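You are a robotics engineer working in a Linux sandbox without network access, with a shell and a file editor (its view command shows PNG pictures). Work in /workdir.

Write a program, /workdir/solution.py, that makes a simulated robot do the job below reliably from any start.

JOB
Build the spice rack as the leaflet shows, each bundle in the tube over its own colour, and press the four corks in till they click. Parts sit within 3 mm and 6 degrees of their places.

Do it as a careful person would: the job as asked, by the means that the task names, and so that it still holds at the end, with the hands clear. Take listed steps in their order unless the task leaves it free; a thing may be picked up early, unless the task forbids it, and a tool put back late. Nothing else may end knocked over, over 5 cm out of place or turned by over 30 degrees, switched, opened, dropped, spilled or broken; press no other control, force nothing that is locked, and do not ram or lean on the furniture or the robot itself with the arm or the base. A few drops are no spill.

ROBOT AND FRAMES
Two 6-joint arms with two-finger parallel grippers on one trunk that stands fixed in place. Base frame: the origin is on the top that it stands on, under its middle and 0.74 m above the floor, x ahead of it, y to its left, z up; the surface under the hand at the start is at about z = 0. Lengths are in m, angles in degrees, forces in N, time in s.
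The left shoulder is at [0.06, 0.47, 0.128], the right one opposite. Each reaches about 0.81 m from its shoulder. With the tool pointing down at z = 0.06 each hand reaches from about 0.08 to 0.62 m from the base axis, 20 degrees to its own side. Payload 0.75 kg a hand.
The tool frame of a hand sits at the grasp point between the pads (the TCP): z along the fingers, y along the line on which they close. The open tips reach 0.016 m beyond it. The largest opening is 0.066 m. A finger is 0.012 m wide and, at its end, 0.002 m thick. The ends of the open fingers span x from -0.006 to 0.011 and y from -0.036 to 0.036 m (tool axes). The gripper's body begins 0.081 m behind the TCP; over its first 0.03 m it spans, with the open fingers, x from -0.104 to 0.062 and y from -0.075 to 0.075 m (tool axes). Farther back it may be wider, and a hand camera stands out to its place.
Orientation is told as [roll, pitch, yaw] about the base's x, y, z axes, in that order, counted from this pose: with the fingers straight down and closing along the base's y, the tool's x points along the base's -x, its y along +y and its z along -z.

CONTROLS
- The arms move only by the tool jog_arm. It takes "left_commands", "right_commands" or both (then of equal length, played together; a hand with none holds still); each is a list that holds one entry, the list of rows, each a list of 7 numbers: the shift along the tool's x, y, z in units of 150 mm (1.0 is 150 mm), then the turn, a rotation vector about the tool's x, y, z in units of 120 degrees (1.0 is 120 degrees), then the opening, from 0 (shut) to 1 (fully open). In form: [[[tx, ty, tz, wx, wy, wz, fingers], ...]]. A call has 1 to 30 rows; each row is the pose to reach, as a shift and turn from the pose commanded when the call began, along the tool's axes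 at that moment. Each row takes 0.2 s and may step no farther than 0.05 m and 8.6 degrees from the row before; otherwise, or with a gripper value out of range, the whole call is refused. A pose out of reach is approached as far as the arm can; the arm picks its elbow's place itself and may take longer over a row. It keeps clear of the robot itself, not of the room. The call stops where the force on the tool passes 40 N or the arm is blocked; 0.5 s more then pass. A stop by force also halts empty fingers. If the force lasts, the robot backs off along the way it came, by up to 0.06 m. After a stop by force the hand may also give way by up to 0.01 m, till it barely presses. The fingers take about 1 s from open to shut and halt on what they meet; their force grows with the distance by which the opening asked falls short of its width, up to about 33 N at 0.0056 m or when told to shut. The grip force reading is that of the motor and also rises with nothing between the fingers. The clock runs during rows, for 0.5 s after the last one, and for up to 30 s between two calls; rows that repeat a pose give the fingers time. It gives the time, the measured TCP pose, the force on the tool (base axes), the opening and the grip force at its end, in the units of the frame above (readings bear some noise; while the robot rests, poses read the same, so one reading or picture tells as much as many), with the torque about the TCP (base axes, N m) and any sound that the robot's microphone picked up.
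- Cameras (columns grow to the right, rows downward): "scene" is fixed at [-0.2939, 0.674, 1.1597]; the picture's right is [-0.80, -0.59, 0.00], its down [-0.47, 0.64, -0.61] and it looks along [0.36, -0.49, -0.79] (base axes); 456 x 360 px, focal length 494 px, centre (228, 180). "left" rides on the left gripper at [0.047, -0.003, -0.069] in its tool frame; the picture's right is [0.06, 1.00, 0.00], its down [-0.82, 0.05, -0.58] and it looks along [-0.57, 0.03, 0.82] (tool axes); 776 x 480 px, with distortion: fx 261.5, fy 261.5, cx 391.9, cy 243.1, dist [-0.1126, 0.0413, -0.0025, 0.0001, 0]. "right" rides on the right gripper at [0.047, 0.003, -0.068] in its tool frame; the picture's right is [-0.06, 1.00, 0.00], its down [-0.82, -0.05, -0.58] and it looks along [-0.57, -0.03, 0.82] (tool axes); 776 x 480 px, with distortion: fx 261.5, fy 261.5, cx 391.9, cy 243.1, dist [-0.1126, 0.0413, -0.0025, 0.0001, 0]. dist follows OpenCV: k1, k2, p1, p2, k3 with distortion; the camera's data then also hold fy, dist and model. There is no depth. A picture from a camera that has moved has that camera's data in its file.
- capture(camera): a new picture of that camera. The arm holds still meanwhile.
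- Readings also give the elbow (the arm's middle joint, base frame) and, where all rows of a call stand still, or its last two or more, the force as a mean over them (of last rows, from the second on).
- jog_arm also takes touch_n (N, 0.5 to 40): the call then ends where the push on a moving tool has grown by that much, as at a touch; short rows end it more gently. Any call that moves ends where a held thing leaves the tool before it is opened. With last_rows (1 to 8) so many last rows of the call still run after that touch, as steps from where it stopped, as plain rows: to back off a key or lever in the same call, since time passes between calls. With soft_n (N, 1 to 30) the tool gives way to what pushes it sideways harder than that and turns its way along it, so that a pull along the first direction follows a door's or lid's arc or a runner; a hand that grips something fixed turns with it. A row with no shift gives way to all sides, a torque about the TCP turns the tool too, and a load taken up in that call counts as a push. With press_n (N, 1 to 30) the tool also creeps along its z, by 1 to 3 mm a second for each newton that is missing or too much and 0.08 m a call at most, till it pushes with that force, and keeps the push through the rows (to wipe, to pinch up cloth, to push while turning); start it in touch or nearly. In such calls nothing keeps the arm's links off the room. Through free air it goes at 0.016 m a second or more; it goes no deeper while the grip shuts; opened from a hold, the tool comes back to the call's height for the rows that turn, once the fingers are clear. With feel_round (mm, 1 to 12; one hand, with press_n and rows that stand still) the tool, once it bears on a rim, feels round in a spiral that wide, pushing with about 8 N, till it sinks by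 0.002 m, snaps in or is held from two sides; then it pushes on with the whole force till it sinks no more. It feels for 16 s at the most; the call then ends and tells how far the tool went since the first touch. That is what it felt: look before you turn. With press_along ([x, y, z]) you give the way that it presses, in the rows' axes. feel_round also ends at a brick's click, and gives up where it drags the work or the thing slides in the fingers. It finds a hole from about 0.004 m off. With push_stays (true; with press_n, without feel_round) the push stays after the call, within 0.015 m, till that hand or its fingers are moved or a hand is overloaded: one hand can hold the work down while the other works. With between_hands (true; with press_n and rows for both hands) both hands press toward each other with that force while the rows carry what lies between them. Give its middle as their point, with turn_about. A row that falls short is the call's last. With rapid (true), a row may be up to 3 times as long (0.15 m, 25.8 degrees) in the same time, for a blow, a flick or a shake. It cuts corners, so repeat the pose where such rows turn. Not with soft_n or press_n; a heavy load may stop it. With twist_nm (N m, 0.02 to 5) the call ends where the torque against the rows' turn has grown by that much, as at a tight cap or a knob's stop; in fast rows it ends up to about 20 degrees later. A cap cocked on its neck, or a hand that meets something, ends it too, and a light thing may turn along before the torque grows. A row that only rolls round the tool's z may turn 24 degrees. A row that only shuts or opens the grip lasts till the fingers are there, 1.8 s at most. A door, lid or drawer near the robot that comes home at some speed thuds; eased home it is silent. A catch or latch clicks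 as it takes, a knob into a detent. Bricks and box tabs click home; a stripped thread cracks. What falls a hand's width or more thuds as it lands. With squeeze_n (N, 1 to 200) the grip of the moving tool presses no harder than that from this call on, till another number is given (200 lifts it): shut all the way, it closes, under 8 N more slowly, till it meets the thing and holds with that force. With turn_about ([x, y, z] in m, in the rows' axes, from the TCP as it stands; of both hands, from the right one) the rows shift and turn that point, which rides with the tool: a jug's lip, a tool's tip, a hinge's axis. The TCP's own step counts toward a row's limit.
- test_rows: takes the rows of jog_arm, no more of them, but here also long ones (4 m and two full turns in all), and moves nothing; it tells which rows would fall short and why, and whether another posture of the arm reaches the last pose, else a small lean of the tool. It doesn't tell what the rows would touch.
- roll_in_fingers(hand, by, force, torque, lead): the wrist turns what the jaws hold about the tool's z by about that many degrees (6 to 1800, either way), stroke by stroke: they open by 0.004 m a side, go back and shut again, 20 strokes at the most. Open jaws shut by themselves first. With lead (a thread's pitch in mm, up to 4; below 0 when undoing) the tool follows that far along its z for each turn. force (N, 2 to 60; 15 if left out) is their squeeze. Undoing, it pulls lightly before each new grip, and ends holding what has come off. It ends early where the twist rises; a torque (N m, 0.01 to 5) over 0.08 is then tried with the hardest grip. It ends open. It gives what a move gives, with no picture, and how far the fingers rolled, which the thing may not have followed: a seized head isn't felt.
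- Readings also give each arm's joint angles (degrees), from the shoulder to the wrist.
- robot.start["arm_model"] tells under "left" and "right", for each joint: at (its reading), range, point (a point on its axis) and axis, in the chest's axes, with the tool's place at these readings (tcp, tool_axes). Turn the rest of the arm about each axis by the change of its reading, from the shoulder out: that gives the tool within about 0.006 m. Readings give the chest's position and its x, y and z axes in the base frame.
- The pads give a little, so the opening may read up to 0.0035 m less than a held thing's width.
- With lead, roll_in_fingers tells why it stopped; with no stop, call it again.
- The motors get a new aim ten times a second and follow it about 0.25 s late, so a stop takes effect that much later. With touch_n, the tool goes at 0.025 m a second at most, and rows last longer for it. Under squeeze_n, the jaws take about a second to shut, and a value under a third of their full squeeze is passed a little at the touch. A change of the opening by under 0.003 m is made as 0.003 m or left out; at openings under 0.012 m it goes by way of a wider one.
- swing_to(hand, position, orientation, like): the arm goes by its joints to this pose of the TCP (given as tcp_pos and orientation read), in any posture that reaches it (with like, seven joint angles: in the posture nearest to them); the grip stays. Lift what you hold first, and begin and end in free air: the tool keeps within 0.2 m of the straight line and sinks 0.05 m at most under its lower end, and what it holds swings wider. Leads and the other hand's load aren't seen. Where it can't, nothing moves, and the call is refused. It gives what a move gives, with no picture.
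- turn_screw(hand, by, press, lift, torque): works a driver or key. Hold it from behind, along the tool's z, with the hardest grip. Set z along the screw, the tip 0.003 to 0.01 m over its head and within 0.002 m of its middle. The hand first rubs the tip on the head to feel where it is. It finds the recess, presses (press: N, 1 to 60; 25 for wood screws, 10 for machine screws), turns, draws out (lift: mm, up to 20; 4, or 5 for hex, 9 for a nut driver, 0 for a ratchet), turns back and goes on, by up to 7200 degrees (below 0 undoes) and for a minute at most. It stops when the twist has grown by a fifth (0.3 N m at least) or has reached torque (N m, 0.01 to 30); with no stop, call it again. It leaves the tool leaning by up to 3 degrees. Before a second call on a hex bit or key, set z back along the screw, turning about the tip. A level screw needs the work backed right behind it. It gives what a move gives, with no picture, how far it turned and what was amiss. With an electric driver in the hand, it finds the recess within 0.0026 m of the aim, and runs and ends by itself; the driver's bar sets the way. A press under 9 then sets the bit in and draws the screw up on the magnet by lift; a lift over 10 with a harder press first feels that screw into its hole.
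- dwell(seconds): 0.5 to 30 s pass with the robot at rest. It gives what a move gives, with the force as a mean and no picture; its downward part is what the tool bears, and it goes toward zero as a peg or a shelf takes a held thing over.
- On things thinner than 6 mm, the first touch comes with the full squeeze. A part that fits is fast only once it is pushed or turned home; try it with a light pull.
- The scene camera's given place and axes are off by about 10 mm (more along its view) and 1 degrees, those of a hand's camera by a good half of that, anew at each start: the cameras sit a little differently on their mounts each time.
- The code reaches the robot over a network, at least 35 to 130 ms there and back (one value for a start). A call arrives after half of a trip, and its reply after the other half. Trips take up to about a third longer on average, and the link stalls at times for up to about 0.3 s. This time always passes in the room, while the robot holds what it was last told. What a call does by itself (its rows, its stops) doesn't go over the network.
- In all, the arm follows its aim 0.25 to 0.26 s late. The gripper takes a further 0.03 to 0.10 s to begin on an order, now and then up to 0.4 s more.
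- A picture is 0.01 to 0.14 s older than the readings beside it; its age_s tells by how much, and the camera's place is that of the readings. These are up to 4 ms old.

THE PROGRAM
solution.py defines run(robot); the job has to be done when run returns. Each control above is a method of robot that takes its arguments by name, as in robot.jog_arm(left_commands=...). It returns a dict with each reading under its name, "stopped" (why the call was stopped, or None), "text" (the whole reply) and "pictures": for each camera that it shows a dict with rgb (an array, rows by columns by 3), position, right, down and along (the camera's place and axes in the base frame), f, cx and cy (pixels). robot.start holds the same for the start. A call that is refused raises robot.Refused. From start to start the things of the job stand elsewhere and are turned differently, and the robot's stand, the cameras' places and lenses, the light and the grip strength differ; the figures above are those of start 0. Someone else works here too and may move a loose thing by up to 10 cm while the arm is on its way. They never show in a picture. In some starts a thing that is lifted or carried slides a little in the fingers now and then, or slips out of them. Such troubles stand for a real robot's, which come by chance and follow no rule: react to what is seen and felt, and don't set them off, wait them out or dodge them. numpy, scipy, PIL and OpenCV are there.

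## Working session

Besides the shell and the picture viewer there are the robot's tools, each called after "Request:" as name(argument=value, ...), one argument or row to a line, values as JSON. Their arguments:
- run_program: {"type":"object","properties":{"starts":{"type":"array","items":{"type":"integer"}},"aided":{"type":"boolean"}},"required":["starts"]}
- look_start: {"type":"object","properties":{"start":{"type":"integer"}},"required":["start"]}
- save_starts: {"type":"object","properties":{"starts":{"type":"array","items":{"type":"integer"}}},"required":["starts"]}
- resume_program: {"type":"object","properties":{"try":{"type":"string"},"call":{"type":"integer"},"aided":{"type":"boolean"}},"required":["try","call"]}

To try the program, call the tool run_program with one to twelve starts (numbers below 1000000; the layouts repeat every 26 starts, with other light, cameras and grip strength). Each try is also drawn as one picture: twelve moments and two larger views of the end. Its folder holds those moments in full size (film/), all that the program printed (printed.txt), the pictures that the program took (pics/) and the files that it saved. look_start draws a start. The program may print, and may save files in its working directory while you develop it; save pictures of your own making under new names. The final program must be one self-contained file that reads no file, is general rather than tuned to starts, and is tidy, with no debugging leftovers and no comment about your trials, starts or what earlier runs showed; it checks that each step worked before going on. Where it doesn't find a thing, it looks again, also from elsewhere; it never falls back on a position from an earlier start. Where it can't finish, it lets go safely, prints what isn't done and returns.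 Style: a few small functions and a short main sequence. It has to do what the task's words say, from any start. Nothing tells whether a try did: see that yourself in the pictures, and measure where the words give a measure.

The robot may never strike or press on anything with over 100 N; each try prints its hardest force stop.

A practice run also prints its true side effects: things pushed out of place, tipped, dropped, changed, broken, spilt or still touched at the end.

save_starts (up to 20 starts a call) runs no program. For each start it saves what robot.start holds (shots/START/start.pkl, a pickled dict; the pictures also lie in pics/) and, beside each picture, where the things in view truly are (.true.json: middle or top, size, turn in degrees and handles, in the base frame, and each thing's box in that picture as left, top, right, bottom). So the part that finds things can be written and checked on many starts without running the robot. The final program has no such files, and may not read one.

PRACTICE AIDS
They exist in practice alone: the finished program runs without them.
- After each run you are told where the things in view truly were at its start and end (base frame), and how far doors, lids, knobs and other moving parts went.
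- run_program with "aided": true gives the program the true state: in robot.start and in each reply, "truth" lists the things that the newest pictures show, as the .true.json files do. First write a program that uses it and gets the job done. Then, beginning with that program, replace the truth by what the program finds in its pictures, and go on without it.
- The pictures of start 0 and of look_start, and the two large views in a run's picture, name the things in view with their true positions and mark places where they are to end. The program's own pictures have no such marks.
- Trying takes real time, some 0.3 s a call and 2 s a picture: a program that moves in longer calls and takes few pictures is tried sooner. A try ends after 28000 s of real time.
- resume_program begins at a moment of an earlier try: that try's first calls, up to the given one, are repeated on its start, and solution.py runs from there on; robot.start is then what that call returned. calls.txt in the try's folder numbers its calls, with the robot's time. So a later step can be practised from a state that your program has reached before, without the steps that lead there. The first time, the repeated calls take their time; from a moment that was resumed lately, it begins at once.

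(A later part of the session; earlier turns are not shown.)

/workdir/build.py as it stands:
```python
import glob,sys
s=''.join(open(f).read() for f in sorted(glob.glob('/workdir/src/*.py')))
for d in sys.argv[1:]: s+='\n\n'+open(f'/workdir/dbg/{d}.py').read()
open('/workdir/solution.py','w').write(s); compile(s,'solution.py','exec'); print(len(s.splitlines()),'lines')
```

```bash
cd /workdir && cat src/e_world.py src/f_survey.py src/g_plan.py
```

```text
# ---------------------------------------------------------------- moving about and looking

SIGHT_LINE = 12 * DEG


class World:
    """The arms, what is known to be on the table, and safe ways among it all."""

    def __init__(self, robot):
        self.robot, self.arms = robot, [Arm(robot, side) for side in ("left", "right")]
        self.arms[0].partner, self.arms[1].partner = self.arms[::-1]
        self.fixed = [(TRUNK, np.eye(4))] + [(ARM_BASE, shift(arm.shoulder)) for arm in self.arms]
        self.unseen = [(UNSEEN, np.eye(4))]
        self.parts, self.foot, self.sightings, self.built = [], None, [], {}
        self.strip, self.setbacks, self.chance = None, 0, np.random.default_rng(0)

    def things(self, *without):
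        held = [arm.load for arm in self.arms]
        return self.fixed + [part.body for part in self.parts if part not in (*without, *held)]

    def obstacles(self, arm, avoid=()):
        other = arm.partner
        return planes_of([*self.things(), *self.unseen, *other.bodies(other.q), *avoid, (TABLE, np.eye(4))])

    def detours(self, arm, goal):
        """Lists of postures to go by: none, then over either end, then ever more at random."""
        def over(q):
            return [arm.follow(shift(Z * height) @ arm.forward(q), q) if height else q for height in (0, 0.05, 0.1, 0.16)]

        for a, b in sorted(itertools.product(range(4), repeat=2), key=sum):
            yield [over(arm.q)[a]] * (a > 0) + [over(goal)[b]] * (b > 0)
        for spread in np.linspace(0.4, 2, 100):
            noise = self.chance.normal((0, -0.2, -0.1, 0, 0, 0), (0.2, 0.2, 0.2, 0.3, 0.4, 0.4), (3, 6)) * spread
            vias = np.clip(np.linspace(arm.q, goal, 3) + noise, *(arm.limits + [[0.1], [-0.1]]))
            yield from ([vias[1]], [vias[0], vias[2]])

    def clear_way(self, arm, stops, planes, margin=0.03):
        """Whether the way by these postures has room all round; near its ends, as much as there."""
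        def room(q):
            return gap(arm.bodies(q), planes)

        ends = [(q, room(q) - 0.003) for q in (stops[0], stops[-1])]
        way = np.vstack([np.linspace(a, b, int(abs(b - a) @ [40, 40, 35, 15, 20, 10]) + 3)[1:]
                         for a, b in zip(stops, stops[1:])])
        return all(room(q) > min(margin, *(there + margin * abs(q - end).max() for end, there in ends))
                   for q in self.chance.permutation(way))

    def route(self, arm, goal):
        planes = self.obstacles(arm)
        for margin in (0.03, 0.015):
            for vias in self.detours(arm, goal):
                if all(q is not None and abs(q[4]) > 14 * DEG for q in vias) \
                        and self.clear_way(arm, [arm.q, *vias, goal], planes, margin):
                    return [*vias, goal]
        raise Trouble(f"the {arm.side} arm finds no free way")

    def travel(self, arm, goal):
        for q in self.route(arm, goal):
            arm.swing(q)

    def postures(self, arm, tools, avoid=()):
        """The postures for these tool poses that have room and keep the wrist well bent."""
        planes = self.obstacles(arm, avoid)
        for tool in tools:
            for q in sorted(arm.postures(tool), key=lambda q: abs(q[3])):
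                if abs(q[4]) > 15 * DEG and gap(arm.bodies(q), planes) > 0.025:
                    yield q

    def reach(self, arm, postures):
        """Goes to the first of these postures that there is a way to. Tells whether there was one."""
        for q in itertools.islice(postures, 6):
            with contextlib.suppress(Trouble):
                self.travel(arm, q)
                return True
        return False

    def park(self, arm):
        side = np.sign(arm.shoulder[1])
        tools = [pose(DOWN, (0.25, side * y, z)) for y in (0.4, 0.5) for z in (0.25, 0.32)]
        if norm((arm.tool - tools[0])[:3]) > 0.1:
            self.reach(arm, self.postures(arm, tools))

    def view(self, arm):
        """A new picture from this hand."""
        return self.view_of(arm, arm.call("capture", camera=arm.side)["pictures"][arm.side])

    def view_of(self, arm, picture):
        other = arm.partner
        hands = planes_of(arm.fingers(arm.tool, arm.width) + other.bodies(other.q)[:4])
        hands[..., 3] -= 0.007 if self.unseen else 0.002
        view = View(picture, arm.camera(arm.read), hands, arm.table_colour)
        view.arm, view.read = arm, arm.read
        return view


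def looking(arm, point, azimuth, slant, distance, roll=0):
    """The tool pose from which the hand's camera looks at the point."""
    axes = leaning(azimuth, slant, roll)
    return pose(axes @ rot(Y * SIGHT_LINE), point - axes[:, 2] * distance) @ shift(-arm.mount[:3, 3])


# ---------------------------------------------------------------- calibrating and finding

Sighting = namedtuple("Sighting", "view part found")
ERROR_SPREAD = np.repeat([0.02, 0.06, 0.006, 0.01], 3)
TABLE_CORNERS = (0.03, -0.62), (0.7, 0.62)
LOOSELY, ON_TABLE = (20, 20, 20, 4, 4, 4), (6, 6, 0.3, 0.1, 0.1, 4)
WIDE_SPANS = (12, 8, 6, 4, 3, 2, 2)
SURVEY = [(0.2, 0.12), (0.37, 0.12), (0.48, 0.32), (0.34, 0.35), (0.2, 0.38)]
SURVEY_MORE = [(0.14, 0.22), (0.28, 0.0), (0.42, 0.02), (0.42, 0.22), (0.5, 0.45), (0.33, 0.52)]


def adjust(world):
    """Fits both arms' errors and the sighted parts' places to all sightings. Gives the misfits."""
    parts = list(dict.fromkeys(sighting.part for sighting in world.sightings))
    floor = np.diag([2e-4] * 3 + [1e-3] * 3) ** 2
    weights = [inv(np.linalg.cholesky(4 * sighting.found.cover + floor)) for sighting in world.sightings]

    def unpack(values):
        places = [shift(part.pose[:3, 3]) @ flat(*step) @ pose(part.pose[:3, :3])
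                  for part, step in zip(parts, values[24:].reshape(-1, 3))]
        return dict(zip(world.arms, values[:24].reshape(2, 12))), dict(zip(parts, places))

    def misfits(values):
        errors, places = unpack(values)
        rows = [values[:24] / np.tile(ERROR_SPREAD, 2), values[24:]]
        for (view, part, found), weight in zip(world.sightings, weights):
            expected = view.camera @ inv(view.arm.camera(view.read, errors[view.arm])) @ places[part]
            rows.append(weight @ np.r_[(expected - found.pose)[:3, 3], rotvec(expected @ inv(found.pose))])
        return np.concatenate(rows)

    start = np.r_[world.arms[0].errors, world.arms[1].errors, np.zeros(3 * len(parts))]
    best = least_squares(misfits, start, x_scale=1e-3, loss="soft_l1", f_scale=2, ftol=1e-3, max_nfev=15)
    errors, places = unpack(best.x)
    for arm in world.arms:
        arm.errors = errors[arm]
    for part in parts:
        part.pose = places[part]
    return abs(best.fun[len(start):]).reshape(-1, 6).max(1)


def sight(view, part):
    """Fits the part in this one picture, beginning where the present calibration expects it."""
    guess = view.camera @ inv(view.arm.camera(view.read)) @ part.pose
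    return Sighting(view, part, fit([view], part.kind.look, guess, LOOSELY, spans=(3, 2, 2)))


def spot_foot(view, guess=None):
    """The foot as this one picture shows it, if it does."""
    fits = [fit([view], FOOT.look, guess, LOOSELY, spans=spans)
            for spans in (WIDE_SPANS, WIDE_SPANS[3:]) if guess is not None]
    if all(found.score < 0.8 for found in fits):
        corners = TABLE_CORNERS if guess is None else (guess[:3, 3] - 0.22, guess[:3, 3] + 0.22)
        fits += [fit([view], FOOT.look, where, LOOSELY, spans=WIDE_SPANS)
                 for _, where in Map([view], 0.033, *corners).candidates(FOOT, 2)]
    return max((found for found in fits if found.score > FOOT.sure.afar), key=lambda found: found.score, default=None)


def tour(world, spots):
    """Pictures from each hand over these spots of its side of the table."""
    for arm in world.arms:
        world.park(arm.partner)
        for x, y in spots:
            tools = [pose(DOWN, (x, y * np.sign(arm.shoulder[1]), z)) for z in (0.22, 0.27, 0.31)]
            if world.reach(arm, world.postures(arm, tools)):
                yield world.view(arm)


def find_foot(world, guess=None):
    for view in tour(world, [(0.26, 0.02), *SURVEY]):
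        if found := spot_foot(view.behind([part.body for part in world.built.values()]), guess):
            return flat(*found.pose[:2, 3], bearing(found.pose[:, 0]))
    raise Trouble("the foot is nowhere to be seen")


def follow_foot(world):
    """Looks whether the foot was moved; what stands on it has then gone with it."""
    change, skin = find_foot(world, world.foot.pose) @ inv(world.foot.pose), skin_of([world.foot.body])
    if norm(move(change, skin) - skin, axis=1).max() > 0.004:
        for part in (world.foot, *world.built.values()):
            part.pose = change @ part.pose


def orbit(world, arm, count):
    """Sights the foot from postures as unlike as can be, refining the calibration with each."""
    def apart(q, others):
        return min(norm((q - other) * (1, 2, 1, 0.5, 1, 0.3)) for other in others)

    world.park(arm.partner)
    top, used = move(world.foot.pose, Z * 0.033), []
    left = list(world.postures(arm, [
        looking(arm, top, azimuth * DEG, slant * DEG, distance, roll) for azimuth in range(0, 360, 30)
        for slant, distance in ((15, 0.22), (35, 0.2), (45, 0.26), (55, 0.2)) for roll in (0, np.pi)]))
    for _ in range(min(len(left), count + 5)):
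        left.sort(key=lambda q: apart(q, used) if used else -apart(q, [arm.q]))
        if len(used) < count and world.reach(arm, [left.pop()]):
            view = world.view(arm)
            if found := spot_foot(view, world.foot.pose):
                world.sightings.append(Sighting(view, world.foot, found))
                used.append(arm.q)
                adjust(world)


def calibrate(world):
    """Calibrates both arms on the foot; all over again if the sightings disagree."""
    for _ in range(4):
        world.sightings = []
        for arm in world.arms:
            arm.errors = np.zeros(12)
        world.foot = Part(FOOT, find_foot(world), True)
        for arm, count in zip(world.arms * 2, (9, 9, 1)):
            orbit(world, arm, count)
        world.sightings = [sight(view, part) for view, part, _ in world.sightings]
        scores = [[found.score for view, _, found in world.sightings if view.arm is arm] for arm in world.arms]
        if all(len(some) >= 6 and min(some) > 0.55 for some in scores) and np.median(adjust(world)) < 4:
            world.parts = [world.foot]
            return
    raise Trouble("the arms could not be calibrated")


def nearest_views(views, part, count):
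    worth = {view: view.sees(skin_of([part.body])).mean() / norm(view.eye - part.middle) ** 2 for view in views}
    return [view for view in sorted(views, key=worth.get, reverse=True)[:count] if worth[view] > 2]


def find(chart, views, kind, count, known):
    """Up to count parts of this kind, the clearest first, that keep clear of the known ones."""
    likely, found = [], []
    for match, guess in chart.candidates(kind, (2 * count + 3) * len(kind.rests)):
        part = Part(kind, guess)
        if near := nearest_views(views, part, 2):
            part.pose, score, _ = fit(near, kind.look, guess, ON_TABLE, shift(part.middle))
            likely += [(score if len(kind.rests) > 1 else match, part)] * int(score > kind.sure.afar)
    for _, part in sorted(likely, key=lambda item: -item[0]):
        if len(found) < count and gap([part.body], planes_of([other.body for other in known + found])) > -0.005:
            found.append(part)
            chart.erase(part)
    return found


def find_leaflet(chart, views):
    fits = [fit(views, LEAFLET.look, guess, (15, 15, 1, 0.1, 2, 3), spans=WIDE_SPANS)
            for _, guess in chart.candidates(LEAFLET_EDGE, 6) if guess[0, 0] > 0.7]
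    best = max(fits, key=lambda found: found.score, default=None)
    return [Part(LEAFLET, best.pose, True)] if best and best.score > LEAFLET.sure.afar else []


def take_stock(world, views):
    """Notes where these views show the loose parts. Gives the kinds of which one is missing."""
    fixed = [part for part in world.parts if part.home]
    views = [view.behind([part.body for part in fixed if part.kind is not LEAFLET]) for view in views]
    chart = Map(views, 0.012, *TABLE_CORNERS)
    world.parts = fixed if any(part.kind is LEAFLET for part in fixed) else fixed + find_leaflet(chart, views)

    def lacking(kind, count):
        return count - sum(part.kind is kind and not part.doubted for part in world.parts)

    for kind, count in KIT:
        if lacking(kind, count):
            world.parts += find(chart, views, kind, lacking(kind, count), world.parts)
    return [kind for kind, count in [*KIT, (LEAFLET, 1)] if lacking(kind, count)]


def survey(world):
    """Looks the table over, from more spots if a part is missing.

    A built-in part that is in doubt counts as lost from its seat if it turns up on the table."""
    views = []
    for spots in (SURVEY, SURVEY_MORE):
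        views += tour(world, spots)
        if not (missing := take_stock(world, views)):
            break
    for seat, part in list(world.built.items()):
        if part.doubted and part.kind not in missing:
            world.parts.remove(world.built.pop(seat))
        part.doubted = False
    if any(part.kind is LEAFLET for part in world.parts):
        world.unseen = []
    if world.strip is None:
        across = skin_of([part.body for part in world.parts])[:, 1]
        world.strip = across.min() - 0.04, across.max() + 0.04
    for arm in world.arms:
        if colours := [view.table_colour for view in views if view.arm is arm]:
            arm.table_colour = np.median(colours, 0)


# ---------------------------------------------------------------- planning a transfer

# A seat, in mm in the foot's frame: where along it the part goes, the height at which it is
# let go, the height at which it ends, and the heights of the rims that it has to pass.
Seat = namedtuple("Seat", "kind x release home gates")
# A plan: the part's pose as taken, the tool in the part's frame, the fingers' opening, the
# posture above the part, the part's pose when let go, and its seat (None: on the table).
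Plan = namedtuple("Plan", "cost arm part lying grip opening above goal seat", defaults=(None, None))
TILTS = np.array([-20, 0, 15, 30, 45]) * DEG
RISE, HOVER, BACK_OFF = 0.06, 0.03, 0.035
EASY = 8.5


def cheapest(plans):
    return min(filter(None, plans), key=lambda plan: plan.cost, default=None)


def anywhere(kind):
    """The points to take a part by if it only has to go elsewhere on the table."""
    if kind in (RAIL, CORK):
        return [(x, 0, 7.5) for x in (0, -23, 23, -46, 46)] if kind is RAIL else kind.holds
    return np.outer(np.linspace(0.14, 0.86, 5), Z * kind.hull.skin[:, 2].max() / MM)


def grasps(part, holds):
    """Ways to take a part where it lies, as (the part's pose, the tool's pose)."""
    standing = abs(part.pose[2, 2]) > 0.5
    for turn in range(0, 360, 180 if part.kind.reversible else 30 if standing else 360):
        lying = shift(part.middle) @ flat(0, 0, turn * DEG) @ shift(-part.middle) @ part.pose
        azimuth = bearing(lying[:, 0] if standing else -lying[:, 2])
        for tilt, hold, roll in itertools.product(TILTS[int(standing):], holds, (0, np.pi)):
            point, axes = move(lying, np.array(hold) * MM), leaning(azimuth, tilt, roll)
            lowest = point[2] - 0.008 * np.cos(tilt) - 0.006 * abs(np.sin(tilt))
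            yield lying, pose(axes, point - axes[:, 2] * (0.008 + max(0.0015 - lowest, 0) / np.cos(tilt)))


def strain(arm, tools):
    """The easiest way to pass through these tool poses without a change of posture: cost, postures."""
    options = [(np.inf, None)]
    for q in arm.postures(tools[0]):
        path = [q]
        for tool in tools[1:]:
            path.append(None if path[-1] is None else arm.follow(tool, path[-1], 4 * DEG))
        if path[-1] is not None and abs(np.array(path)[:, 4]).min() > 14 * DEG:
            qs = np.array(path) / DEG
            limit = np.minimum(qs - arm.limits[0] / DEG, arm.limits[1] / DEG - qs).min()
            cost = sum(max(0, 1 - have / want) * 4 for have, want in
                       ((limit, 12), (abs(qs[:, 4]).min(), 35), (qs[:, 2].min(), 45)))
            options.append((cost + abs(qs[:, 3]).max() / 150, path))
    return min(options, key=lambda option: option[0])


def crowding(arm, path, opening, planes):
    """A cost for how close the open fingers and the arm come to things in these postures."""
    with_table = np.concatenate([planes, planes_of([(TABLE, np.eye(4))])])
    room = min(min(gap(arm.fingers(arm.forward(q), opening), planes), gap(arm.limbs(q), with_table) - 0.01)
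               for q in path)
    return np.interp(room / MM, (-3, 0, 2, 4, 7, 12), (30, 12, 5, 2, 0.7, 0), left=np.inf)


def pick_options(world, part, holds):
    """The ways to pick the part up, as plans that have no goal yet."""
    planes, options = planes_of(world.things(part)), []
    for arm, (lying, tool) in itertools.product(world.arms, list(grasps(part, holds))):
        cost, path = strain(arm, [shift(Z * RISE) @ tool, tool])
        if path:
            crowd, opening = min((crowding(arm, path[1:], part.kind.width + spare, planes) + 0.016 / spare,
                                  part.kind.width + spare) for spare in (0.006, 0.01, 0.016))
            cost += crowd + norm((tool[:3, 3] - part.middle)[:2]) / 0.04 + world.chance.random() * world.setbacks
            options.append(Plan(cost, arm, part, lying, inv(lying) @ tool, opening, path[0]))
    return sorted((option for option in options if option.cost < np.inf), key=lambda option: option.cost)


def release_opening(kind):
    return kind.width + 0.008


def way_in(grip, goal, entry):
    """The tool's poses over the goal, at it and backed off from it."""
    tool = goal @ grip
    return [shift(Z * (entry + HOVER)) @ tool, tool, tool @ shift(-Z * BACK_OFF)]


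def best_plan(world, options, goals, entry):
    """The cheapest of the options together with one of the goals, if any can be done."""
    best, trials = None, []
    for option, goal in itertools.product(options, goals):
        cost, path = strain(option.arm, way_in(option.grip, goal, entry))
        if path:
            trials.append((option.cost + cost + 2 * max((goal @ option.grip)[2, 2], 0), option, goal, path))
    for cost, option, goal, path in sorted(trials, key=lambda trial: trial[0]):
        if best and cost >= best.cost:
            break
        planes = planes_of(world.things(option.part))
        cost += crowding(option.arm, path, release_opening(option.part.kind), planes)
        if cost < (best.cost if best else np.inf):
            best = option._replace(cost=cost, goal=goal)
    return best


def gate_heights(seat):
    """How far above its place of release the part meets each rim."""
    return [(gate - seat.release) * MM for gate in seat.gates]


def plan_seating(world, part, seat):
    """The best way to bring the part straight to the seat."""
    place = world.foot.pose @ shift(np.array([seat.x, 0, seat.release]) * MM)
    goals = [place @ flat(0, 0, turn * DEG) for turn in range(0, 360, 180 if seat.kind is RAIL else 15)]
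    options = pick_options(world, part, seat.kind.holds)
    plan = best_plan(world, options[:100], goals, gate_heights(seat)[0])
    return plan and plan._replace(seat=seat)


def free_spots(world, part):
    """Poses for the part on the strip of the table where the kit was laid out, the roomiest first."""
    def room(where):
        across = skin_of([(part.kind.hull, where)])[:, 1]
        if across.min() < world.strip[0] or across.max() > world.strip[1]:
            return -1
        return min(gap([(part.kind.hull, where)], planes), 0.09) - 0.02 * norm(where[:3] - part.pose[:3])

    planes, centred = planes_of(world.things(part)), shift(-part.middle * (1, 1, 0)) @ part.pose
    if part.pose[2, 2] < -0.5:
        centred = lying(19, 14.5)
    spots = [flat(x, y, turn * DEG) @ centred for x in (0.2, 0.26, 0.32, 0.38, 0.44)
             for y in np.linspace(-0.48, 0.48, 25) for turn in range(0, 360, 45)]
    return sorted((spot for spot in spots if room(spot) > -0.02), key=room, reverse=True)


def plan_shifting(world, part, seat):
    """The best way to lay the part somewhere else, at the cost of the harder of the two transfers."""
    options = pick_options(world, part, anywhere(part.kind))
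    trial, plans = copy.copy(world), []
    for spot in free_spots(world, part)[:400] if options else ():
        if plan := best_plan(world, options[:40], [spot], RISE - HOVER):
            shifted = Part(part.kind, spot)
            trial.parts = [shifted if other is part else other for other in world.parts]
            onward = plan_seating(trial, shifted, seat)
            plans.append(onward and plan._replace(cost=max(plan.cost, onward.cost + 2) + 1))
            if len(plans) >= 25 or onward and onward.cost < 5 and plan.cost < options[0].cost + 2:
                break
    return cheapest(plans)


def plan_next(world, seats):
    """The easiest transfer toward filling one of these seats; by way of the table where that is easier."""
    pairs = [(part, seat) for seat in seats for part in world.parts if part.kind is seat.kind and not part.home]
    best = cheapest(plan_seating(world, *pair) for pair in pairs)
    for pair in pairs:
        if not best or best.cost > EASY:
            best = cheapest([best, plan_shifting(world, *pair)])
    if not best:
        raise Trouble(f"no {seats[0].kind.name} can be taken")
    return best
```

```bash
cd /workdir && cat src/h_work.py src/i_job.py; cat dbg/log.py; cat tmp/seq.py tmp/par.sh; cat tmp/stat.py lw.sh lg.sh
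```

```text
# ---------------------------------------------------------------- watching the other hand

def lookouts(world, arm, rims, body, swept):
    """Two postures, clear of the swept bodies, from which the arm sees the rims and the body. It goes to one."""
    def clarity(q):
        camera = arm.camera(q - arm.errors[:6])
        own = np.concatenate([blocks, planes_of(arm.fingers(arm.forward(q), WIDE_OPEN))])
        seen = [(in_frame(camera, points) & in_sight(camera[:3, 3], points, planes)).mean() for points, planes in
                ((ring, np.concatenate([own, planes_of([body])])), *((half, own) for half in halves))]
        ray = camera[:3, 3] - centre
        return seen[0] * (seen[1] * seen[2]) ** 0.5 / norm(ray) ** 0.5 \
            * (1 - abs(q[3]) / 15) * (1.3 - abs(unit(ray)[2] - 0.65))

    def worth(pair):
        (a, azimuth_a, clarity_a), (b, azimuth_b, clarity_b) = pair
        return clarity_a * clarity_b * min(abs(np.sin(azimuth_a - azimuth_b)), 0.9) / (10 + abs(a - b).sum())

    arm.open_to(WIDE_OPEN)
    other, skin, options = arm.partner, skin_of([body]), []
    halves = np.array_split(skin[np.argsort(skin[:, 2])][::len(skin) // 40 + 1], 2)
    ring = np.vstack([point + disc(17, z, 0, 8) for point in rims for z in (1, 12)])
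    blocks = planes_of(world.things() + other.bodies(other.q)[:4])
    centre = (np.mean(rims, 0) + skin.mean(0)) / 2
    distance = 0.13 + 0.5 * norm(np.vstack([skin, rims]) - centre, axis=1).max()
    for azimuth in np.arange(0, 360, 15) * DEG:
        tools = [looking(arm, centre, azimuth, slant * DEG, distance + more, roll)
                 for slant in (35, 45, 55, 65) for more in (0, 0.04, 0.09, 0.15) for roll in (0, np.pi)]
        here = [(q, azimuth, clarity(q)) for q in world.postures(arm, tools, swept)]
        options += sorted(here, key=lambda option: -option[2])[:4]
    pairs = [(a[0], b[0]) for a, b in sorted(itertools.combinations(options, 2), key=worth, reverse=True)]
    planes = world.obstacles(arm)
    pairs = [pair for pair in pairs[:25] if world.clear_way(arm, pair, planes)] + pairs[25::10]
    for pair in pairs[:6]:
        if world.reach(arm, sorted(pair, key=lambda q: abs(q - arm.q).sum())):
            return pair
    raise Trouble("there is nowhere to watch from")


def anchored(world, view):
    """The view, with its camera's pose put right by how it shows the foot."""
    held = [(arm.load.kind.hull, arm.held) for arm in world.arms if arm.load]
    found = fit([view.behind(world.things(world.foot) + held)], FOOT.look, world.foot.pose,
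                (1.5, 1.5, 1.5, 0.4, 0.4, 0.4), shift(view.eye))
    if found.score > FOOT.sure.afar:
        view.camera = world.foot.pose @ inv(found.pose) @ view.camera
        view.eye = view.camera[:3, 3]
    return view


def watch(world, arm, postures):
    views = []
    for q in sorted(postures, key=lambda q: abs(q - arm.q).sum()):
        if abs(q - arm.q).max() > 2 * DEG:
            world.travel(arm, q)
        views.append(world.view(arm))
    return [anchored(world, view) for view in views]


def in_air(look):
    """The look of a part against any background."""
    return [(paint._replace(edge=None) if paint.edge in (REDDER, YELLOWER) else paint, pieces)
            for paint, pieces in look]


def measure_held(world, arm, views):
    """Finds how the part sits in the fingers."""
    kind = arm.load.kind
    views, fits = [view.behind(world.things()) for view in views], []
    for swivel in (0, 3, -3, 6, -6, 10, -10, 15, -15):
        guess = arm.tool @ pose(rot(Y * swivel * DEG)) @ inv(arm.grip)
        fits.append(fit(views, in_air(kind.look), guess, (3, 2, 3, 2, 4, 2), arm.tool, WIDE_SPANS[1:]))
        found = max(fits, key=lambda one: one.score)
        if found.score > 0.75:
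            break
    if found.score < kind.sure.nearby:
        raise Trouble(f"the {kind.name} cannot be made out in the fingers")
    arm.grip = inv(found.pose) @ arm.tool


def rims_of(world, seat):
    """The first rims that the seat's part meets, as (the part that has it, its point on that part)."""
    if seat.kind is POST:
        return [(world.foot, np.array([seat.x, 0, 33]) * MM)]
    if seat.kind is RAIL:
        return [(world.built[POST, x], Z * 0.1) for x in POST_HOLES]
    if seat.kind is TUBE:
        rail = world.built[RAIL, 0]
        return [(rail, np.array([seat.x * np.sign(rail.pose[:, 0] @ world.foot.pose[:, 0]), 0, 15]) * MM)]
    return [(world.built[TUBE, seat.x], Z * 0.16)]


def measure_seat(world, arm, views, seat, goal):
    """The goal, put right by where the pictures show the rims."""
    rims = []
    for guide, point in rims_of(world, seat):
        clear = [view.behind([(arm.load.kind.hull, arm.held), *world.things(guide)]) for view in views]
        sway = 0.4 if guide.kind is FOOT else 1
        seen = fit(clear, guide.kind.look, guide.pose, (2, 2, 1.5, sway, sway, 0.5), shift(move(guide.pose, point)))
        if seen.score < guide.kind.sure.nearby:
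            guide.doubted = guide is not world.foot
            raise Trouble(f"the {guide.kind.name} is no longer where it stood")
        rims.append(move(seen.pose, point))
    turn = np.arctan(np.tan(bearing(rims[1] - rims[0]) - bearing(goal[:, 0]))) if len(rims) > 1 else 0
    return pose(rot(Z * turn) @ goal[:3, :3], np.mean(rims, 0) - Z * gate_heights(seat)[0])


# ---------------------------------------------------------------- picking and placing

def pick(world, plan):
    arm, part = plan.arm, plan.part
    world.park(arm.partner)
    arm.open_to(WIDE_OPEN)
    world.travel(arm, plan.above)
    view = world.view(arm).behind(world.things(part))
    part.pose, score, _ = fit([view], part.kind.look, plan.lying, (3, 3, 0.3, 0.1, 0.1, 2), shift(part.middle))
    if score < part.kind.sure.nearby:
        raise Trouble(f"the {part.kind.name} is no longer where it lay")
    grasp = part.pose @ plan.grip
    arm.open_to(plan.opening)
    arm.steer(shift(Z * 0.03) @ grasp, 0.0012, pace=0.008)
    arm.steer(grasp, 0.0015, 2)
    arm.open_to(0, squeeze_n=200)
    arm.load, arm.grip = part, inv(part.pose) @ shift(Z * (arm.tool - grasp)[2, 3]) @ grasp
    if not arm.holding:
        let_go(arm, part.pose)
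        raise Trouble(f"the {part.kind.name} could not be gripped")
    arm.glide(shift(Z * RISE) @ grasp)


def tool_over(arm, goal, height):
    return shift(Z * height) @ goal @ arm.grip


def carry(world, arm, goal, entry):
    path = strain(arm, way_in(arm.grip, goal, entry))[1]
    if not path:
        raise Trouble(f"the {arm.side} arm cannot bring the {arm.load.kind.name} there")
    world.travel(arm, path[0])
    return path


def let_go(arm, where):
    part, arm.load = arm.load, None
    part.pose = where
    arm.open_to(release_opening(part.kind))
    arm.glide(arm.tool @ shift(-Z * BACK_OFF))
    arm.glide(shift(Z * 0.03) @ arm.tool)


def lay_down(world, arm, goal):
    carry(world, arm, goal, RISE - HOVER)
    arm.steer(tool_over(arm, goal, 0.012), 0.002, pace=0.006)
    arm.glide(tool_over(arm, goal, -0.001), 0.002)
    let_go(arm, goal)


def lower(arm, goal, height):
    """Lowers the part to this height over its goal. Tells whether it got there."""
    while (now := (arm.held - goal)[2, 3]) > max(height, 0) + 0.002:
        target = max(now - 0.012, height)
        arm.glide(tool_over(arm, goal, target), 0.003)
        if (arm.held - goal)[2, 3] > max(target, 0) + 0.6 * (now - target):
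            return False
    return True


def peck(arm, goal, height):
    """One try, with a light touch, at the rim this far over the goal. Tells whether the part went in."""
    arm.steer(tool_over(arm, goal, height + 0.005), tries=2)
    arm.stir(shift(Z * (height - 0.004)) @ goal, 0.004)
    return (arm.held - goal)[2, 3] < height - 0.0022


def dip(arm, goal, height):
    """Like a peck, but edge first and then set upright: a loose tube would only follow the stirring."""
    leant = min((goal @ pose(rot(arm.grip[:3, 1] * angle * DEG)) for angle in (12, -12)),
                key=lambda leant: strain(arm, [tool_over(arm, leant, height)])[0])
    low_side = unit(leant[:3, 2] * (1, 1, 0))
    arm.steer(tool_over(arm, shift(-0.003 * low_side) @ leant, height + 0.006), tries=2)
    arm.stir(shift(0.002 * low_side + Z * (height - 0.007)) @ leant, 0.003)
    inside = (arm.held - goal)[2, 3] < height - 0.004
    if inside:
        arm.glide(tool_over(arm, goal, height - 0.007), 0.001)
    return inside


def descend(arm, goal, heights):
    """Eases the part down through the rims at these heights. Tells whether it got to its goal."""
    enter = dip if arm.load.kind is CORK else peck
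    return all(any(enter(arm, goal, height) for _ in range(1 + 2 * (height < heights[0])))
               and lower(arm, goal, max(below, -0.002))
               for height, below in zip(heights, [*np.add(heights[1:], 0.008), -1]))


def insert(world, arm, seat, goal, spots):
    """Brings the held part into its seat; where it lands on a rim, lifts it and measures anew."""
    heights = gate_heights(seat)
    for _ in range(8):
        views = watch(world, arm.partner, spots)
        measure_held(world, arm, views)
        goal = measure_seat(world, arm, views, seat, goal)
        down = descend(arm, goal, heights)
        if down and heights[0] < 0.05:
            measure_held(world, arm, watch(world, arm.partner, spots))
        if arm.clicked or down and abs((arm.held - goal)[2, 3]) < 0.003:
            return goal
        arm.glide(shift(Z * (heights[0] + 0.008 - (arm.held - goal)[2, 3])) @ arm.tool, 0.004)
        arm.steer(tool_over(arm, goal, heights[0] + 0.014), 0.002)
    raise Trouble(f"the {seat.kind.name} does not go in")


def seen_seated(world, part, seat, views):
    glass = [guide for guide, _ in rims_of(world, seat) if guide.kind is TUBE]
    views = [view.behind(world.things(part, *glass)) for view in views]
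    found = fit(views, in_air(part.kind.look), part.pose, (2, 2, 2, 2, 2, 1), shift(part.middle))
    return found.score > part.kind.sure.nearby


def place(world, plan):
    arm, part, seat, goal = plan.arm, plan.part, plan.seat, plan.goal
    entry = gate_heights(seat)[0]
    swept = [body for q in carry(world, arm, goal, entry) for body in arm.bodies(q)]
    arm.steer(tool_over(arm, goal, entry + 0.014), 0.002)
    rims = [move(guide.pose, point) for guide, point in rims_of(world, seat)]
    spots = lookouts(world, arm.partner, rims, (seat.kind.hull, arm.held), swept)
    arm.clicked, slipped = False, False
    try:
        goal = insert(world, arm, seat, goal, spots)
    except Lost:
        slipped = True
    part.home, part.doubted, part.clicked, world.built[seat.kind, seat.x] = True, True, arm.clicked, part
    let_go(arm, shift(Z * (seat.home - seat.release) * MM) @ goal)
    if slipped or not seen_seated(world, part, seat, watch(world, arm.partner, spots)):
        raise Trouble(f"the {part.kind.name} may have missed its seat")
    part.doubted = False


def transfer(world, plan):
    pick(world, plan)
    if plan.seat:
        place(world, plan)
    else:
        lay_down(world, plan.arm, plan.goal)


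def ways_to_press(world, top):
    """The ways to set the shut fingertips on this point, the easiest first: arm, tool pose, posture above."""
    ways = []
    for arm, tilt, roll in itertools.product(world.arms, (0, 10, 20, 30), (0, np.pi)):
        axes = leaning(bearing(top - arm.shoulder), tilt * DEG, roll)
        tool = pose(axes, top - axes[:, 2] * 0.016)
        cost, path = strain(arm, [shift(Z * 0.04) @ tool, tool])
        if path:
            cost += crowding(arm, path[:1], 0, planes_of(world.things())) + tilt / 40
            ways.append((cost + abs(path[0] - arm.q).max() / 2 + world.chance.random() * world.setbacks, arm, tool, path[0]))
    return [way[1:] for way in sorted(ways, key=lambda way: way[0])]


def press(world, cork):
    """Presses the cork with the shut fingertips, harder and harder, till it clicks."""
    top = move(cork.pose, Z * 0.027)
    for (arm, tool, above), slant in zip(ways_to_press(world, top), (0, 0.25, -0.25)):
        world.park(arm.partner)
        world.travel(arm, above)
        arm.open_to(0, squeeze_n=200)
        arm.steer(shift(Z * 0.005) @ tool)
        arm.clicked = False
        arm.glide(shift(-Z * 0.002) @ tool, 0.002)
        for force in range(4, 21, 2):
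            if not (arm.clicked or arm.reply["stopped"]):
                arm.push(top, force * (slant * unit((top - arm.shoulder) * (1, 1, 0)) - Z))
        arm.push(top, 0 * Z)
        arm.glide(shift(Z * 0.04) @ tool)
        if arm.clicked:
            cork.clicked = True
            return
    raise Trouble("a cork does not click")


def free_hands(world):
    """Lays what a hand still holds back where it was taken, and parks both hands."""
    for arm in sorted(world.arms, key=lambda arm: arm.holding):
        with contextlib.suppress(Trouble):
            if arm.holding:
                lay_down(world, arm, arm.load.pose)
        if not arm.holding:
            arm.load = None
            world.park(arm)


# ---------------------------------------------------------------- the job

MOST_SETBACKS = 12


def bundle_order(world):
    """The bundles in the order of the colours that the foot's labels show."""
    colours = []
    for label in LABELS:
        spots = [(view, move(found.pose, (label + 3 * label.mean(0)) / 4)) for view, _, found in world.sightings]
        colours.append(np.median([colour_measures(remap(view.rgb, view.pixel(points)[None]))[0, :, :2]
                                  for view, points in spots if view.sees(points).all()], (0, 1)))
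    unlikeness = [[norm(colour - paint.mean[:2]) for paint in SPICES.values()] for colour in colours]
    return [list(BUNDLES.values())[i] for i in linear_sum_assignment(unlikeness)[1]]


def leaflet_steps(world):
    """The seats, step by step. The tubes go in from the far end, so that none is in the next one's way."""
    tubes = [part.middle for part in world.parts if part.kind is TUBE]
    arm = min(world.arms, key=lambda arm: norm(arm.shoulder - tubes, axis=1).sum())
    far_first = sorted(SOCKETS, key=lambda x: -norm(move(world.foot.pose, X * x * MM) - arm.shoulder))
    return [[Seat(POST, x, 13, 13, (33,)) for x in POST_HOLES],
            [Seat(RAIL, 0, 93, 93, (113,))],
            *([Seat(TUBE, x, 13, 13, (108, 33))] for x in far_first),
            [Seat(kind, x, 70, 16, (173,)) for kind, x in zip(bundle_order(world), SOCKETS)],
            [Seat(CORK, x, 163, 161, (173,)) for x in SOCKETS]]


def clear_site(world, steps):
    """Lays aside what the hands could hardly take once the rack stands."""
    site = copy.copy(world)
    site.parts = [part for part in world.parts if part.home] + [Part(SITE, world.foot.pose)]
    seats = {seat.kind: seat for step in steps[2:] for seat in step}
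    for part in world.parts:
        if part.kind in seats and not part.home and norm(part.middle - world.foot.middle) < 0.25:
            easiest = cheapest(pick_options(site, part, anywhere(part.kind)))
            if not easiest or easiest.cost > EASY:
                if plan := plan_shifting(world, part, seats[part.kind]):
                    transfer(world, plan)


def unfilled(world, seats):
    return [seat for seat in seats if (seat.kind, seat.x) not in world.built]


def build(world, steps):
    for step in steps:
        while seats := unfilled(world, step):
            transfer(world, plan_next(world, seats))
    for x in SOCKETS:
        if not world.built[CORK, x].clicked:
            press(world, world.built[CORK, x])


def work(world, steps):
    """Builds the rack. After a setback it frees the hands, looks everything over again and goes on."""
    for world.setbacks in range(MOST_SETBACKS + 1):
        try:
            if world.setbacks:
                free_hands(world)
                follow_foot(world)
                survey(world)
            clear_site(world, steps)
            return build(world, steps)
        except Trouble as trouble:
            print(f"Setback: {trouble}.")
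    missing = [seat.kind.name for step in steps for seat in unfilled(world, step)]
    missing += ["a cork's click" for part in world.built.values() if part.kind is CORK and not part.clicked]
    raise Trouble("the rack still lacks " + ", ".join(missing))


def run(robot):
    world = World(robot)
    try:
        calibrate(world)
        survey(world)
        work(world, leaflet_steps(world))
        print("The rack is built and all four corks have clicked.")
    except Trouble as trouble:
        print(f"Not done: {trouble}.")
    free_hands(world)
import pickle,time,os,functools,traceback
np.set_printoptions(precision=1,suppress=True,linewidth=200)
LOGF=open('log.txt','w'); T0=time.time(); STATE={'n':0,'fit':0,'quiet':0,'caps':0}
def say(*a): print(f"[{STATE['n']}|{time.time()-T0:.0f}]",*a,file=LOGF,flush=True)
def _show(v,look,M,s=2,pad=25):
    ol=v.outline(look,M)
    if not ol: return np.zeros((20,20,3),np.uint8)
    uv=np.vstack([o[2] for o in ol]); h,w=v.rgb.shape[:2]
    x0,y0=np.maximum(uv.min(0)-pad,0).astype(int); x1,y1=np.minimum(uv.max(0)+pad,(w,h)).astype(int)
    im=cv2.resize(np.clip(v.rgb[y0:y1,x0:x1]*1.4,0,255).astype(np.uint8),None,fx=s,fy=s,interpolation=cv2.INTER_CUBIC)
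    for a,b in uv: cv2.circle(im,(int((a-x0+.5)*s),int((b-y0+.5)*s)),0,(0,255,255),-1)
    return im[::-1,::-1] if v.camera[2,1]>0 else im
def _name(look):
    return next((k.name for k in [FOOT,LEAFLET]+[k for k,_ in KIT] if k.look[0][1] is look[0][1]),'?')
_fit=fit
def fit(views,look,guess,spread,frame=None,*a,**k):
    f=_fit(views,look,guess,spread,frame,*a,**k)
    if 'fits' in STATE: STATE['fits']=STATE['fits'][-12:]+[(f,views,look,guess,spread,frame)]
    if not STATE['quiet']: _logfit(f,views,look,guess,spread,frame)
    return f
def _logfit(f,views,look,guess,spread,frame,note=''):
    if 1:
        STATE['fit']+=1; fr=guess[:3,3] if frame is None else frame[:3,3]
        say('  fit#%d'%STATE['fit'],_name(look),'%.2f'%f.score,'d',(move(f.pose@inv(guess),fr)-fr)*1000,rotvec(f.pose@inv(guess))/DEG,note,'sd',np.sqrt(np.diag(f.cover))/np.repeat([MM,DEG],3))
        ims=[_show(v,look,f.pose) for v in views]; H=max(i.shape[0] for i in ims)
        cv2.imwrite('fit%03d.jpg'%STATE['fit'],np.hstack([np.pad(i,((0,H-i.shape[0]),(0,3),(0,0))) for i in ims])[...,::-1])
        pickle.dump(([(v.tag,v.camera,v.blocks,v.table_colour) for v in views],_name(look),guess,spread,frame,f.pose),open('fit%03d.pkl'%STATE['fit'],'wb'))
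def _wrap(name,quiet=False,after=None):
    fn=globals()[name]
    def w(*a,**k):
        say(name); STATE['quiet']+=quiet
        try: r=fn(*a,**k)
        except Trouble as e: say(name,'TROUBLE',e); raise
        finally: STATE['quiet']-=quiet
        if after: after(r,*a)
        return r
    globals()[name]=w
def _save(world,tag):
    pickle.dump(dict(arms=[{k:v for k,v in vars(a).items() if k not in('robot','load','reply','partner')} for a in world.arms],loads=[a.load and world.parts.index(a.load) for a in world.arms],
        parts=[(p.kind.name,p.pose,p.home) for p in world.parts],unseen=bool(world.unseen),built={(k.name,x):world.parts.index(p) for (k,x),p in world.built.items()}),open(f"state_{STATE['n']}_{tag}.pkl",'wb'))
def _load(world,f):
    d=pickle.load(open(f,'rb')); K={k.name:k for k in [FOOT,LEAFLET]+[k for k,_ in KIT]}
    world.parts=[Part(K[n],p,h) for n,p,h in d['parts']]; world.foot=world.parts[0]; world.unseen=world.unseen if d['unseen'] else []
    world.built={(K[k],x):world.parts[i] for (k,x),i in d.get('built',{}).items()}
    for a,v,l in zip(world.arms,d['arms'],d['loads']): vars(a).update(v); a.load=None if l is None else world.parts[l]
_wrap('calibrate',True,lambda r,w:say('misfit',adjust(w),np.array([s.found.score*100 for s in w.sightings]).round().astype(int),[a.errors[:6]/DEG for a in w.arms]))
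_wrap('survey',True,lambda r,w:(say(' '.join(p.kind.name[:4]+'%.0f,%.0f'%tuple(p.middle[:2]*1000)+('/%.1f'%p.pose[2,2] if p.kind is CORK else '') for p in w.parts if not(p.home and w.setbacks))),_save(w,'survey')))
def _plan(w,p):
    say('plan',p.part.kind.name,p.seat.x if p.seat else 'TABLE %s'%(p.goal[:2,3]*1000).round(),p.arm.side,'cost %.1f'%p.cost,'open',round(p.opening*1000),'from',p.part.middle*1000,'above',(p.above/DEG).round(),'toolz',(p.goal@p.grip)[:3,2]*10,'toolx',(p.goal@p.grip)[:3,0]*10,'grip',p.grip[:3,3]*1000)
_transfer=transfer
def transfer(w,p):
    _plan(w,p)
    try: _transfer(w,p)
    except Trouble as e: say('TROUBLE',e); raise
    _save(w,'placed'); STATE['done']=STATE.get('done',0)+1
    if STATE['done']>=globals().get('NSTOP',99): raise SystemExit
_wrap('lookouts',False,lambda r,w,arm,pts,*a:say('eyes',[(arm.camera(q)[:3,3]-np.mean(pts,0))*1000 for q in r]))
_glide=Arm.glide
def glide(self,goal,*a,**k):
    _glide(self,goal,*a,**k); e=(self.tool-goal)[:3,3]*1000; s=''
    if self.load: s=f"tip {(self.tool@inv(self.grip)-goal@inv(self.grip))[:3,3]*1000} z {(self.tool@inv(self.grip))[2,3]*1000:.1f}"
    say('  glide',self.side[0],'z%.1f'%(goal[2,3]*1000),'err',e,rotvec(self.tool@inv(goal))/DEG,s,'lead',(self.aim-self.read)/DEG,'w%.1f'%(self.width*1000),self.reply['stopped'] or '')
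Arm.glide=glide
_peck=peck
def peck(arm,goal,h):
    r=_peck(arm,goal,h); say('PECK',arm.load.kind.name,'%.0f'%(h*1000),r,((arm.held-goal)[:3,3]-Z*h)*1000); return r
_dip=dip
def dip(arm,goal,h):
    r=_dip(arm,goal,h); say('PECK dip','%.0f'%(h*1000),r,((arm.held-goal)[:3,3]-Z*h)*1000); return r
_mh=measure_held
def measure_held(world,arm,views):
    g=arm.held; STATE['quiet']+=1; STATE['fits']=[]
    try: _mh(world,arm,views)
    finally:
        STATE['quiet']-=1; a=max(STATE['fits'],key=lambda a:a[0].score); _logfit(*a[:3],g,a[4],None,' '.join('%.0f'%(a[0].score*100) for a in STATE['fits']))
_lower=lower
def lower(arm,goal,h,*a):
    r=_lower(arm,goal,h,*a); say('LOWER',r,(arm.held-goal)[:3,3]*1000); return r
_push=Arm.push
def push(self,point,force):
    t0=self.tool; _push(self,point,force); r=self.reply
    say('PUSH',self.side[0],force,r.get(self.side+'_mean force'),'tip',(move(self.tool@inv(t0),point)-point)*1000,'CLICK'*self.clicked)
Arm.push=push
_wrap('press'); _wrap('follow_foot',True); _wrap('free_hands')
_wrap('bundle_order',False,lambda r,w:say([k.name for k in r]))
class Spy:
    def __init__(s,r): s.r=r; s.start=r.start; s.Refused=r.Refused
    def __getattr__(s,n):
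        def f(**k):
            try: r=getattr(s.r,n)(**k)
            except s.r.Refused as e: say('REFUSED',n,e); raise
            STATE['n']+=1
            if n=='capture':
                STATE['truth']=r.get('truth'); STATE['pic']=f"{STATE['n']:03d}_{k['camera']}"; p=r['pictures'][k['camera']]
                pickle.dump({**{a:b for a,b in p.items() if a!='rgb'},'sig':p['rgb'][::40,::40].copy()},open('p'+STATE['pic']+'.pkl','wb'))
            extra=[l for l in r['text'].split('\n') if not l.startswith(('left_','right_','time_s','chest','stopped')) and 'joints allow' not in l and 'stops so far' not in l and l.strip()]
            if n!='capture' and (r['stopped'] or 'press_n' in k or extra): say('  ',n,{a:b for a,b in k.items() if 'commands' not in a},(r['stopped'] or '')[17:90],extra)
            return r
        return f
_view=World.view
def view(self,arm):
    v=_view(self,arm); v.tag=STATE['pic']
    if not STATE['quiet']: say('  view',v.tag)
    return v
World.view=view
_run=run
def run(robot):
    try: _run(Spy(robot))
    except Exception: say(traceback.format_exc()); print(traceback.format_exc()[-100:])
from lib import *
import lib
lib.bundle_order=lambda w:list(BUNDLES.values())
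def tr(w,p):
    p.part.pose=p.goal
    if len(out)>30: raise Trouble('loop')
    if p.seat:
        out.append(f"{p.part.kind.name[0]}{p.arm.side[0]}{p.cost:.0f}"); w.built[p.seat.kind,p.seat.x]=p.part; p.part.home=True; p.part.pose=shift(Z*(p.seat.home-p.seat.release)*MM)@p.goal
    else: out.append(f"({p.part.kind.name[0]}{p.arm.side[0]}{p.cost:.0f}>{p.part.middle[0]*100:.0f},{p.part.middle[1]*100:.0f})")
lib.transfer=tr
for n in map(int,sys.argv[1:]):
    w=truth_world(n); t0=time.time(); out=[]; steps=leaflet_steps(w)
    try: clear_site(w,steps); build(w,steps)
    except Trouble as e: out.append(str(e))
    print(n,*out,f'{time.time()-t0:.0f}s',flush=True)
#!/bin/bash
# par.sh script: runs it over the 26 layouts on two cores
export OMP_NUM_THREADS=1 OPENBLAS_NUM_THREADS=1
timeout 560 python $1 $(seq 0 12) > o1.txt 2>&1 &
timeout 560 python $1 $(seq 13 25) > o2.txt 2>&1; wait; tail -n 14 o1.txt o2.txt | cut -c1-220
import re,sys,glob,collections
for pat in sys.argv[1:]:
  for f in sorted(glob.glob(f'/workdir/runs/{pat}*/log.txt')):
    out=[]
    for l in open(f):
        l=l.split('] ',1)[-1]
        if m:=re.match(r'plan (\w+) (?:bundle )?(\S+).*? (left|right) cost (\S+)',l): out.append(f" {m[1][:4]}{'>T' if m[2]=='TABLE' else ''}{m[3][0].upper()}:")
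        elif l.startswith('PECK'): out.append('+' if 'True' in l else '-')
        elif l.startswith('LOWER False'): out.append('J')
        elif l.startswith('TROUBLE'): out.append('!')
        elif l.startswith('press'): out.append(' P')
        elif l.startswith('PUSH') and 'CLICK' in l and not out[-1].isdigit(): out.append(re.search(r'(\d+)\. *\]',l)[1])
    print(f.split('/')[3][4:],''.join(out))
#!/bin/bash
# window of a log: lw.sh RUN FROM TO [width]
grep -v "  view\|lookouts\|REFUSED\| foot [01]\.\|^ " runs/$1*/log.txt | sed 's/ sd \[.*//; s/ lead \[[^]]*\]//; s/  */ /g; s/\[ /[/g' | awk -F'[[|]' -v a=$2 -v b=$3 '$2>=a && $2<=b' | cut -c1-${4:-170}
#!/bin/bash
# compact view of a run's log
grep -v "glide\|  view\|stations\|plan_tr\|lookouts\|] pick$\|] place$\|  steps\|  joints\|eyes\|^ " runs/$1*/log.txt | sed 's/ sd \[.*//; s/ above \[[^]]*\]//; s/  */ /g' | cut -c1-${2:-150}
```

```bash
cd /workdir/tmp && sed -i 's/^lib.transfer=tr/lib.transfer=tr; lib.press=lambda w,c:None/' seq.py && head -20 lib.py && time ./par.sh seq.py
```

```text
import glob,pickle,time,sys
for _f in sorted(glob.glob('/workdir/src/*.py')): exec(compile(open(_f).read(),_f,'exec'))
np.set_printoptions(precision=2,suppress=True,linewidth=170)
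def show(v,look,M,s=3,pad=15,gain=1.3,box=None):
    ol=v.outline(look,M)
    if not ol: return np.zeros((20,20,3),np.uint8)
    uv=np.vstack([o[2] for o in ol]); h,w=v.rgb.shape[:2]
    x0,y0=np.maximum(uv.min(0)-pad,0).astype(int); x1,y1=np.minimum(uv.max(0)+pad,(w,h)).astype(int)
    if box: x0,y0,x1,y1=box
    im=cv2.resize(np.clip(v.rgb[y0:y1,x0:x1]*gain,0,255).astype(np.uint8),None,fx=s,fy=s,interpolation=cv2.INTER_CUBIC)
    for a,b in uv[::1 if s>=2 else 2]: cv2.circle(im,(int((a-x0+.5)*s),int((b-y0+.5)*s)),0 if s<4 else 1,(0,255,255),-1)
    return im
def sheet(ims,out='/workdir/tmp/m.png',W=1500):
    from PIL import Image
    x=y=hh=0; pl=[]
    for im in ims:
        if x+im.shape[1]>W and x: x=0; y+=hh+3; hh=0
        pl.append((x,y,im)); x+=im.shape[1]+3; hh=max(hh,im.shape[0])
    S=Image.new('RGB',(W,y+hh))
    for x,y,im in pl: S.paste(Image.fromarray(im),(x,y))
==> o1.txt <==
0 pl2 pr2 rl1 tr7 tr4 tr4 tr5 vr3 lr4 cr6 (vr7>20,8) vl4 cl2 cl2 cr3 (cr6>32,-20) cl3 48s
1 pl2 pr2 rl1 tr5 tr4 (tr6>20,-28) tr3 (tr6>20,-28) tr3 vr3 vr3 cr5 lr7 cl2 cr2 cl2 cr2 42s
2 (cr6>44,-36) pl2 pr2 rl8 tr4 tr5 tr3 (tl6>32,32) tl3 cr3 lr3 vr3 vr3 cr2 cl2 cl2 cr3 41s
3 pl1 pr4 rl1 tr7 tr3 (tr6>20,-20) tr3 (tr6>20,-24) tr3 vr3 vr3 lr4 (cr6>32,-28) cr3 cr2 cr2 cl2 cr3 38s
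4 pr2 pl2 (rl7>26,12) rr4 tr3 tr4 tr3 tr4 vr3 vr4 cr5 lr4 cr2 cr2 cr2 cl3 49s
5 pl2 pr2 rl1 tr5 tr7 (tr6>44,-40) tr3 (tr6>26,-28) tr3 vr3 vr4 (cr6>26,-32) cr3 (lr6>26,-28) lr3 cr2 cr2 cl3 cl4 46s
6 pr2 pl2 rl2 tr3 tr4 tr6 (tr6>20,-24) tr3 vr3 vr4 cr5 lr4 cr2 cr2 cl2 cl3 41s
7 pl2 pr2 rl2 tr3 tr4 tr3 (tr6>20,-16) tr3 vr3 cr3 lr3 vr4 cl2 cl2 cr2 cr3 67s
8 pl2 pr2 rr1 tr4 tr4 tr3 tr3 vr3 vr3 lr4 cr6 cr2 cl2 cl3 cr3 30s
9 pl2 pr2 (rl6>32,48) rl1 tr7 tr7 tr7 tr6 vr3 vr4 lr8 (cr6>32,-20) cr3 cr2 cl3 cr3 cl3 36s
10 pr1 pl2 (rl4>20,16) rr1 tr3 tr4 tr5 tr6 vr3 vr3 lr5 cr6 cr2 cl2 cl3 cl3 31s
11 pl2 pr2 rl1 tr4 tr8 (tr6>20,4) tl3 (tr6>20,-12) tr3 vr3 vr3 (cr6>20,-24) cr3 (lr6>32,-24) lr3 cr2 cr2 cr2 cl2 33s
12 pl1 pr2 rl3 tr3 tr4 tr5 (tr6>20,-8) tr3 vr3 vr3 lr6 (cr6>32,-24) cr3 cl2 cr2 cl2 cr3 34s

==> o2.txt <==
13 pl1 pr2 rl1 tr5 tr7 (tr5>44,-44) tr2 (tr6>44,-44) tr3 vr3 vr4 lr6 (cr6>32,-24) cr3 cl2 cr2 cr2 cl3 43s
14 pl1 pr4 (rl4>26,44) rl1 tr7 tr7 tr3 (tr6>44,-40) tr3 lr3 vr4 cr5 (vr10>26,-12) vl7 cl2 cl2 cr3 cr4 51s
15 pr2 pl2 rl2 tr3 tr4 tr6 tr3 vr3 cr4 lr4 vr4 cr2 cr2 cl2 cl3 34s
16 pl1 pr2 rl3 tr6 tr7 tr4 tr3 vr3 vr3 lr3 cr5 cl2 cr2 cr3 cr3 33s
17 pl2 pr2 rl1 tr3 tr6 tr3 tr8 vr3 lr3 vr4 cr4 cl2 cr2 cl2 cr3 49s
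18 pl1 pr2 rl1 tr3 tr4 tr4 tr6 vr3 lr3 cr4 vr4 cl2 cr2 cl2 cr3 34s
19 pl2 pr2 rl1 tr4 tr5 tr8 (tr6>20,-20) tr3 vr3 vr3 lr5 (cr6>32,-20) cr3 cl2 cr2 cl3 cr3 34s
20 pl1 pr2 rl3 tr3 tr4 tr4 tr3 vr3 cr3 vr4 lr4 cl2 cl2 cr2 cr3 36s
21 (tl5>20,-4) pl2 pr2 rl1 tr3 tr5 tr6 tr3 cr3 lr3 vr4 vr4 cl2 cr3 cr3 cr4 31s
22 pl2 pr3 rl1 tr4 tr5 tr7 tr3 vr3 vr3 lr4 cr5 cr2 cl2 cl2 cr3 56s
23 pl2 pr2 rl1 tr4 tr3 tr5 tr6 vr3 vr3 cr3 lr3 cl2 cl2 cr3 cr3 39s
24 pr2 pl2 rl1 tl5 tr7 tr3 (tr6>20,-16) tr3 vr3 vr3 lr5 (cr6>32,-20) cr3 cr2 cl2 cl2 cr3 30s
25 pl1 pr2 rl6 tr5 tr4 tr7 (tr6>20,-20) tr3 vr3 vr3 cr5 lr5 cl2 cr2 cr2 cl4 39s
real	8m56.906s
user	17m17.781s
sys	0m0.339s
```

```bash
cd /workdir && python build.py log && cp -r src tmp/src_044
```

```text
1620 lines
```

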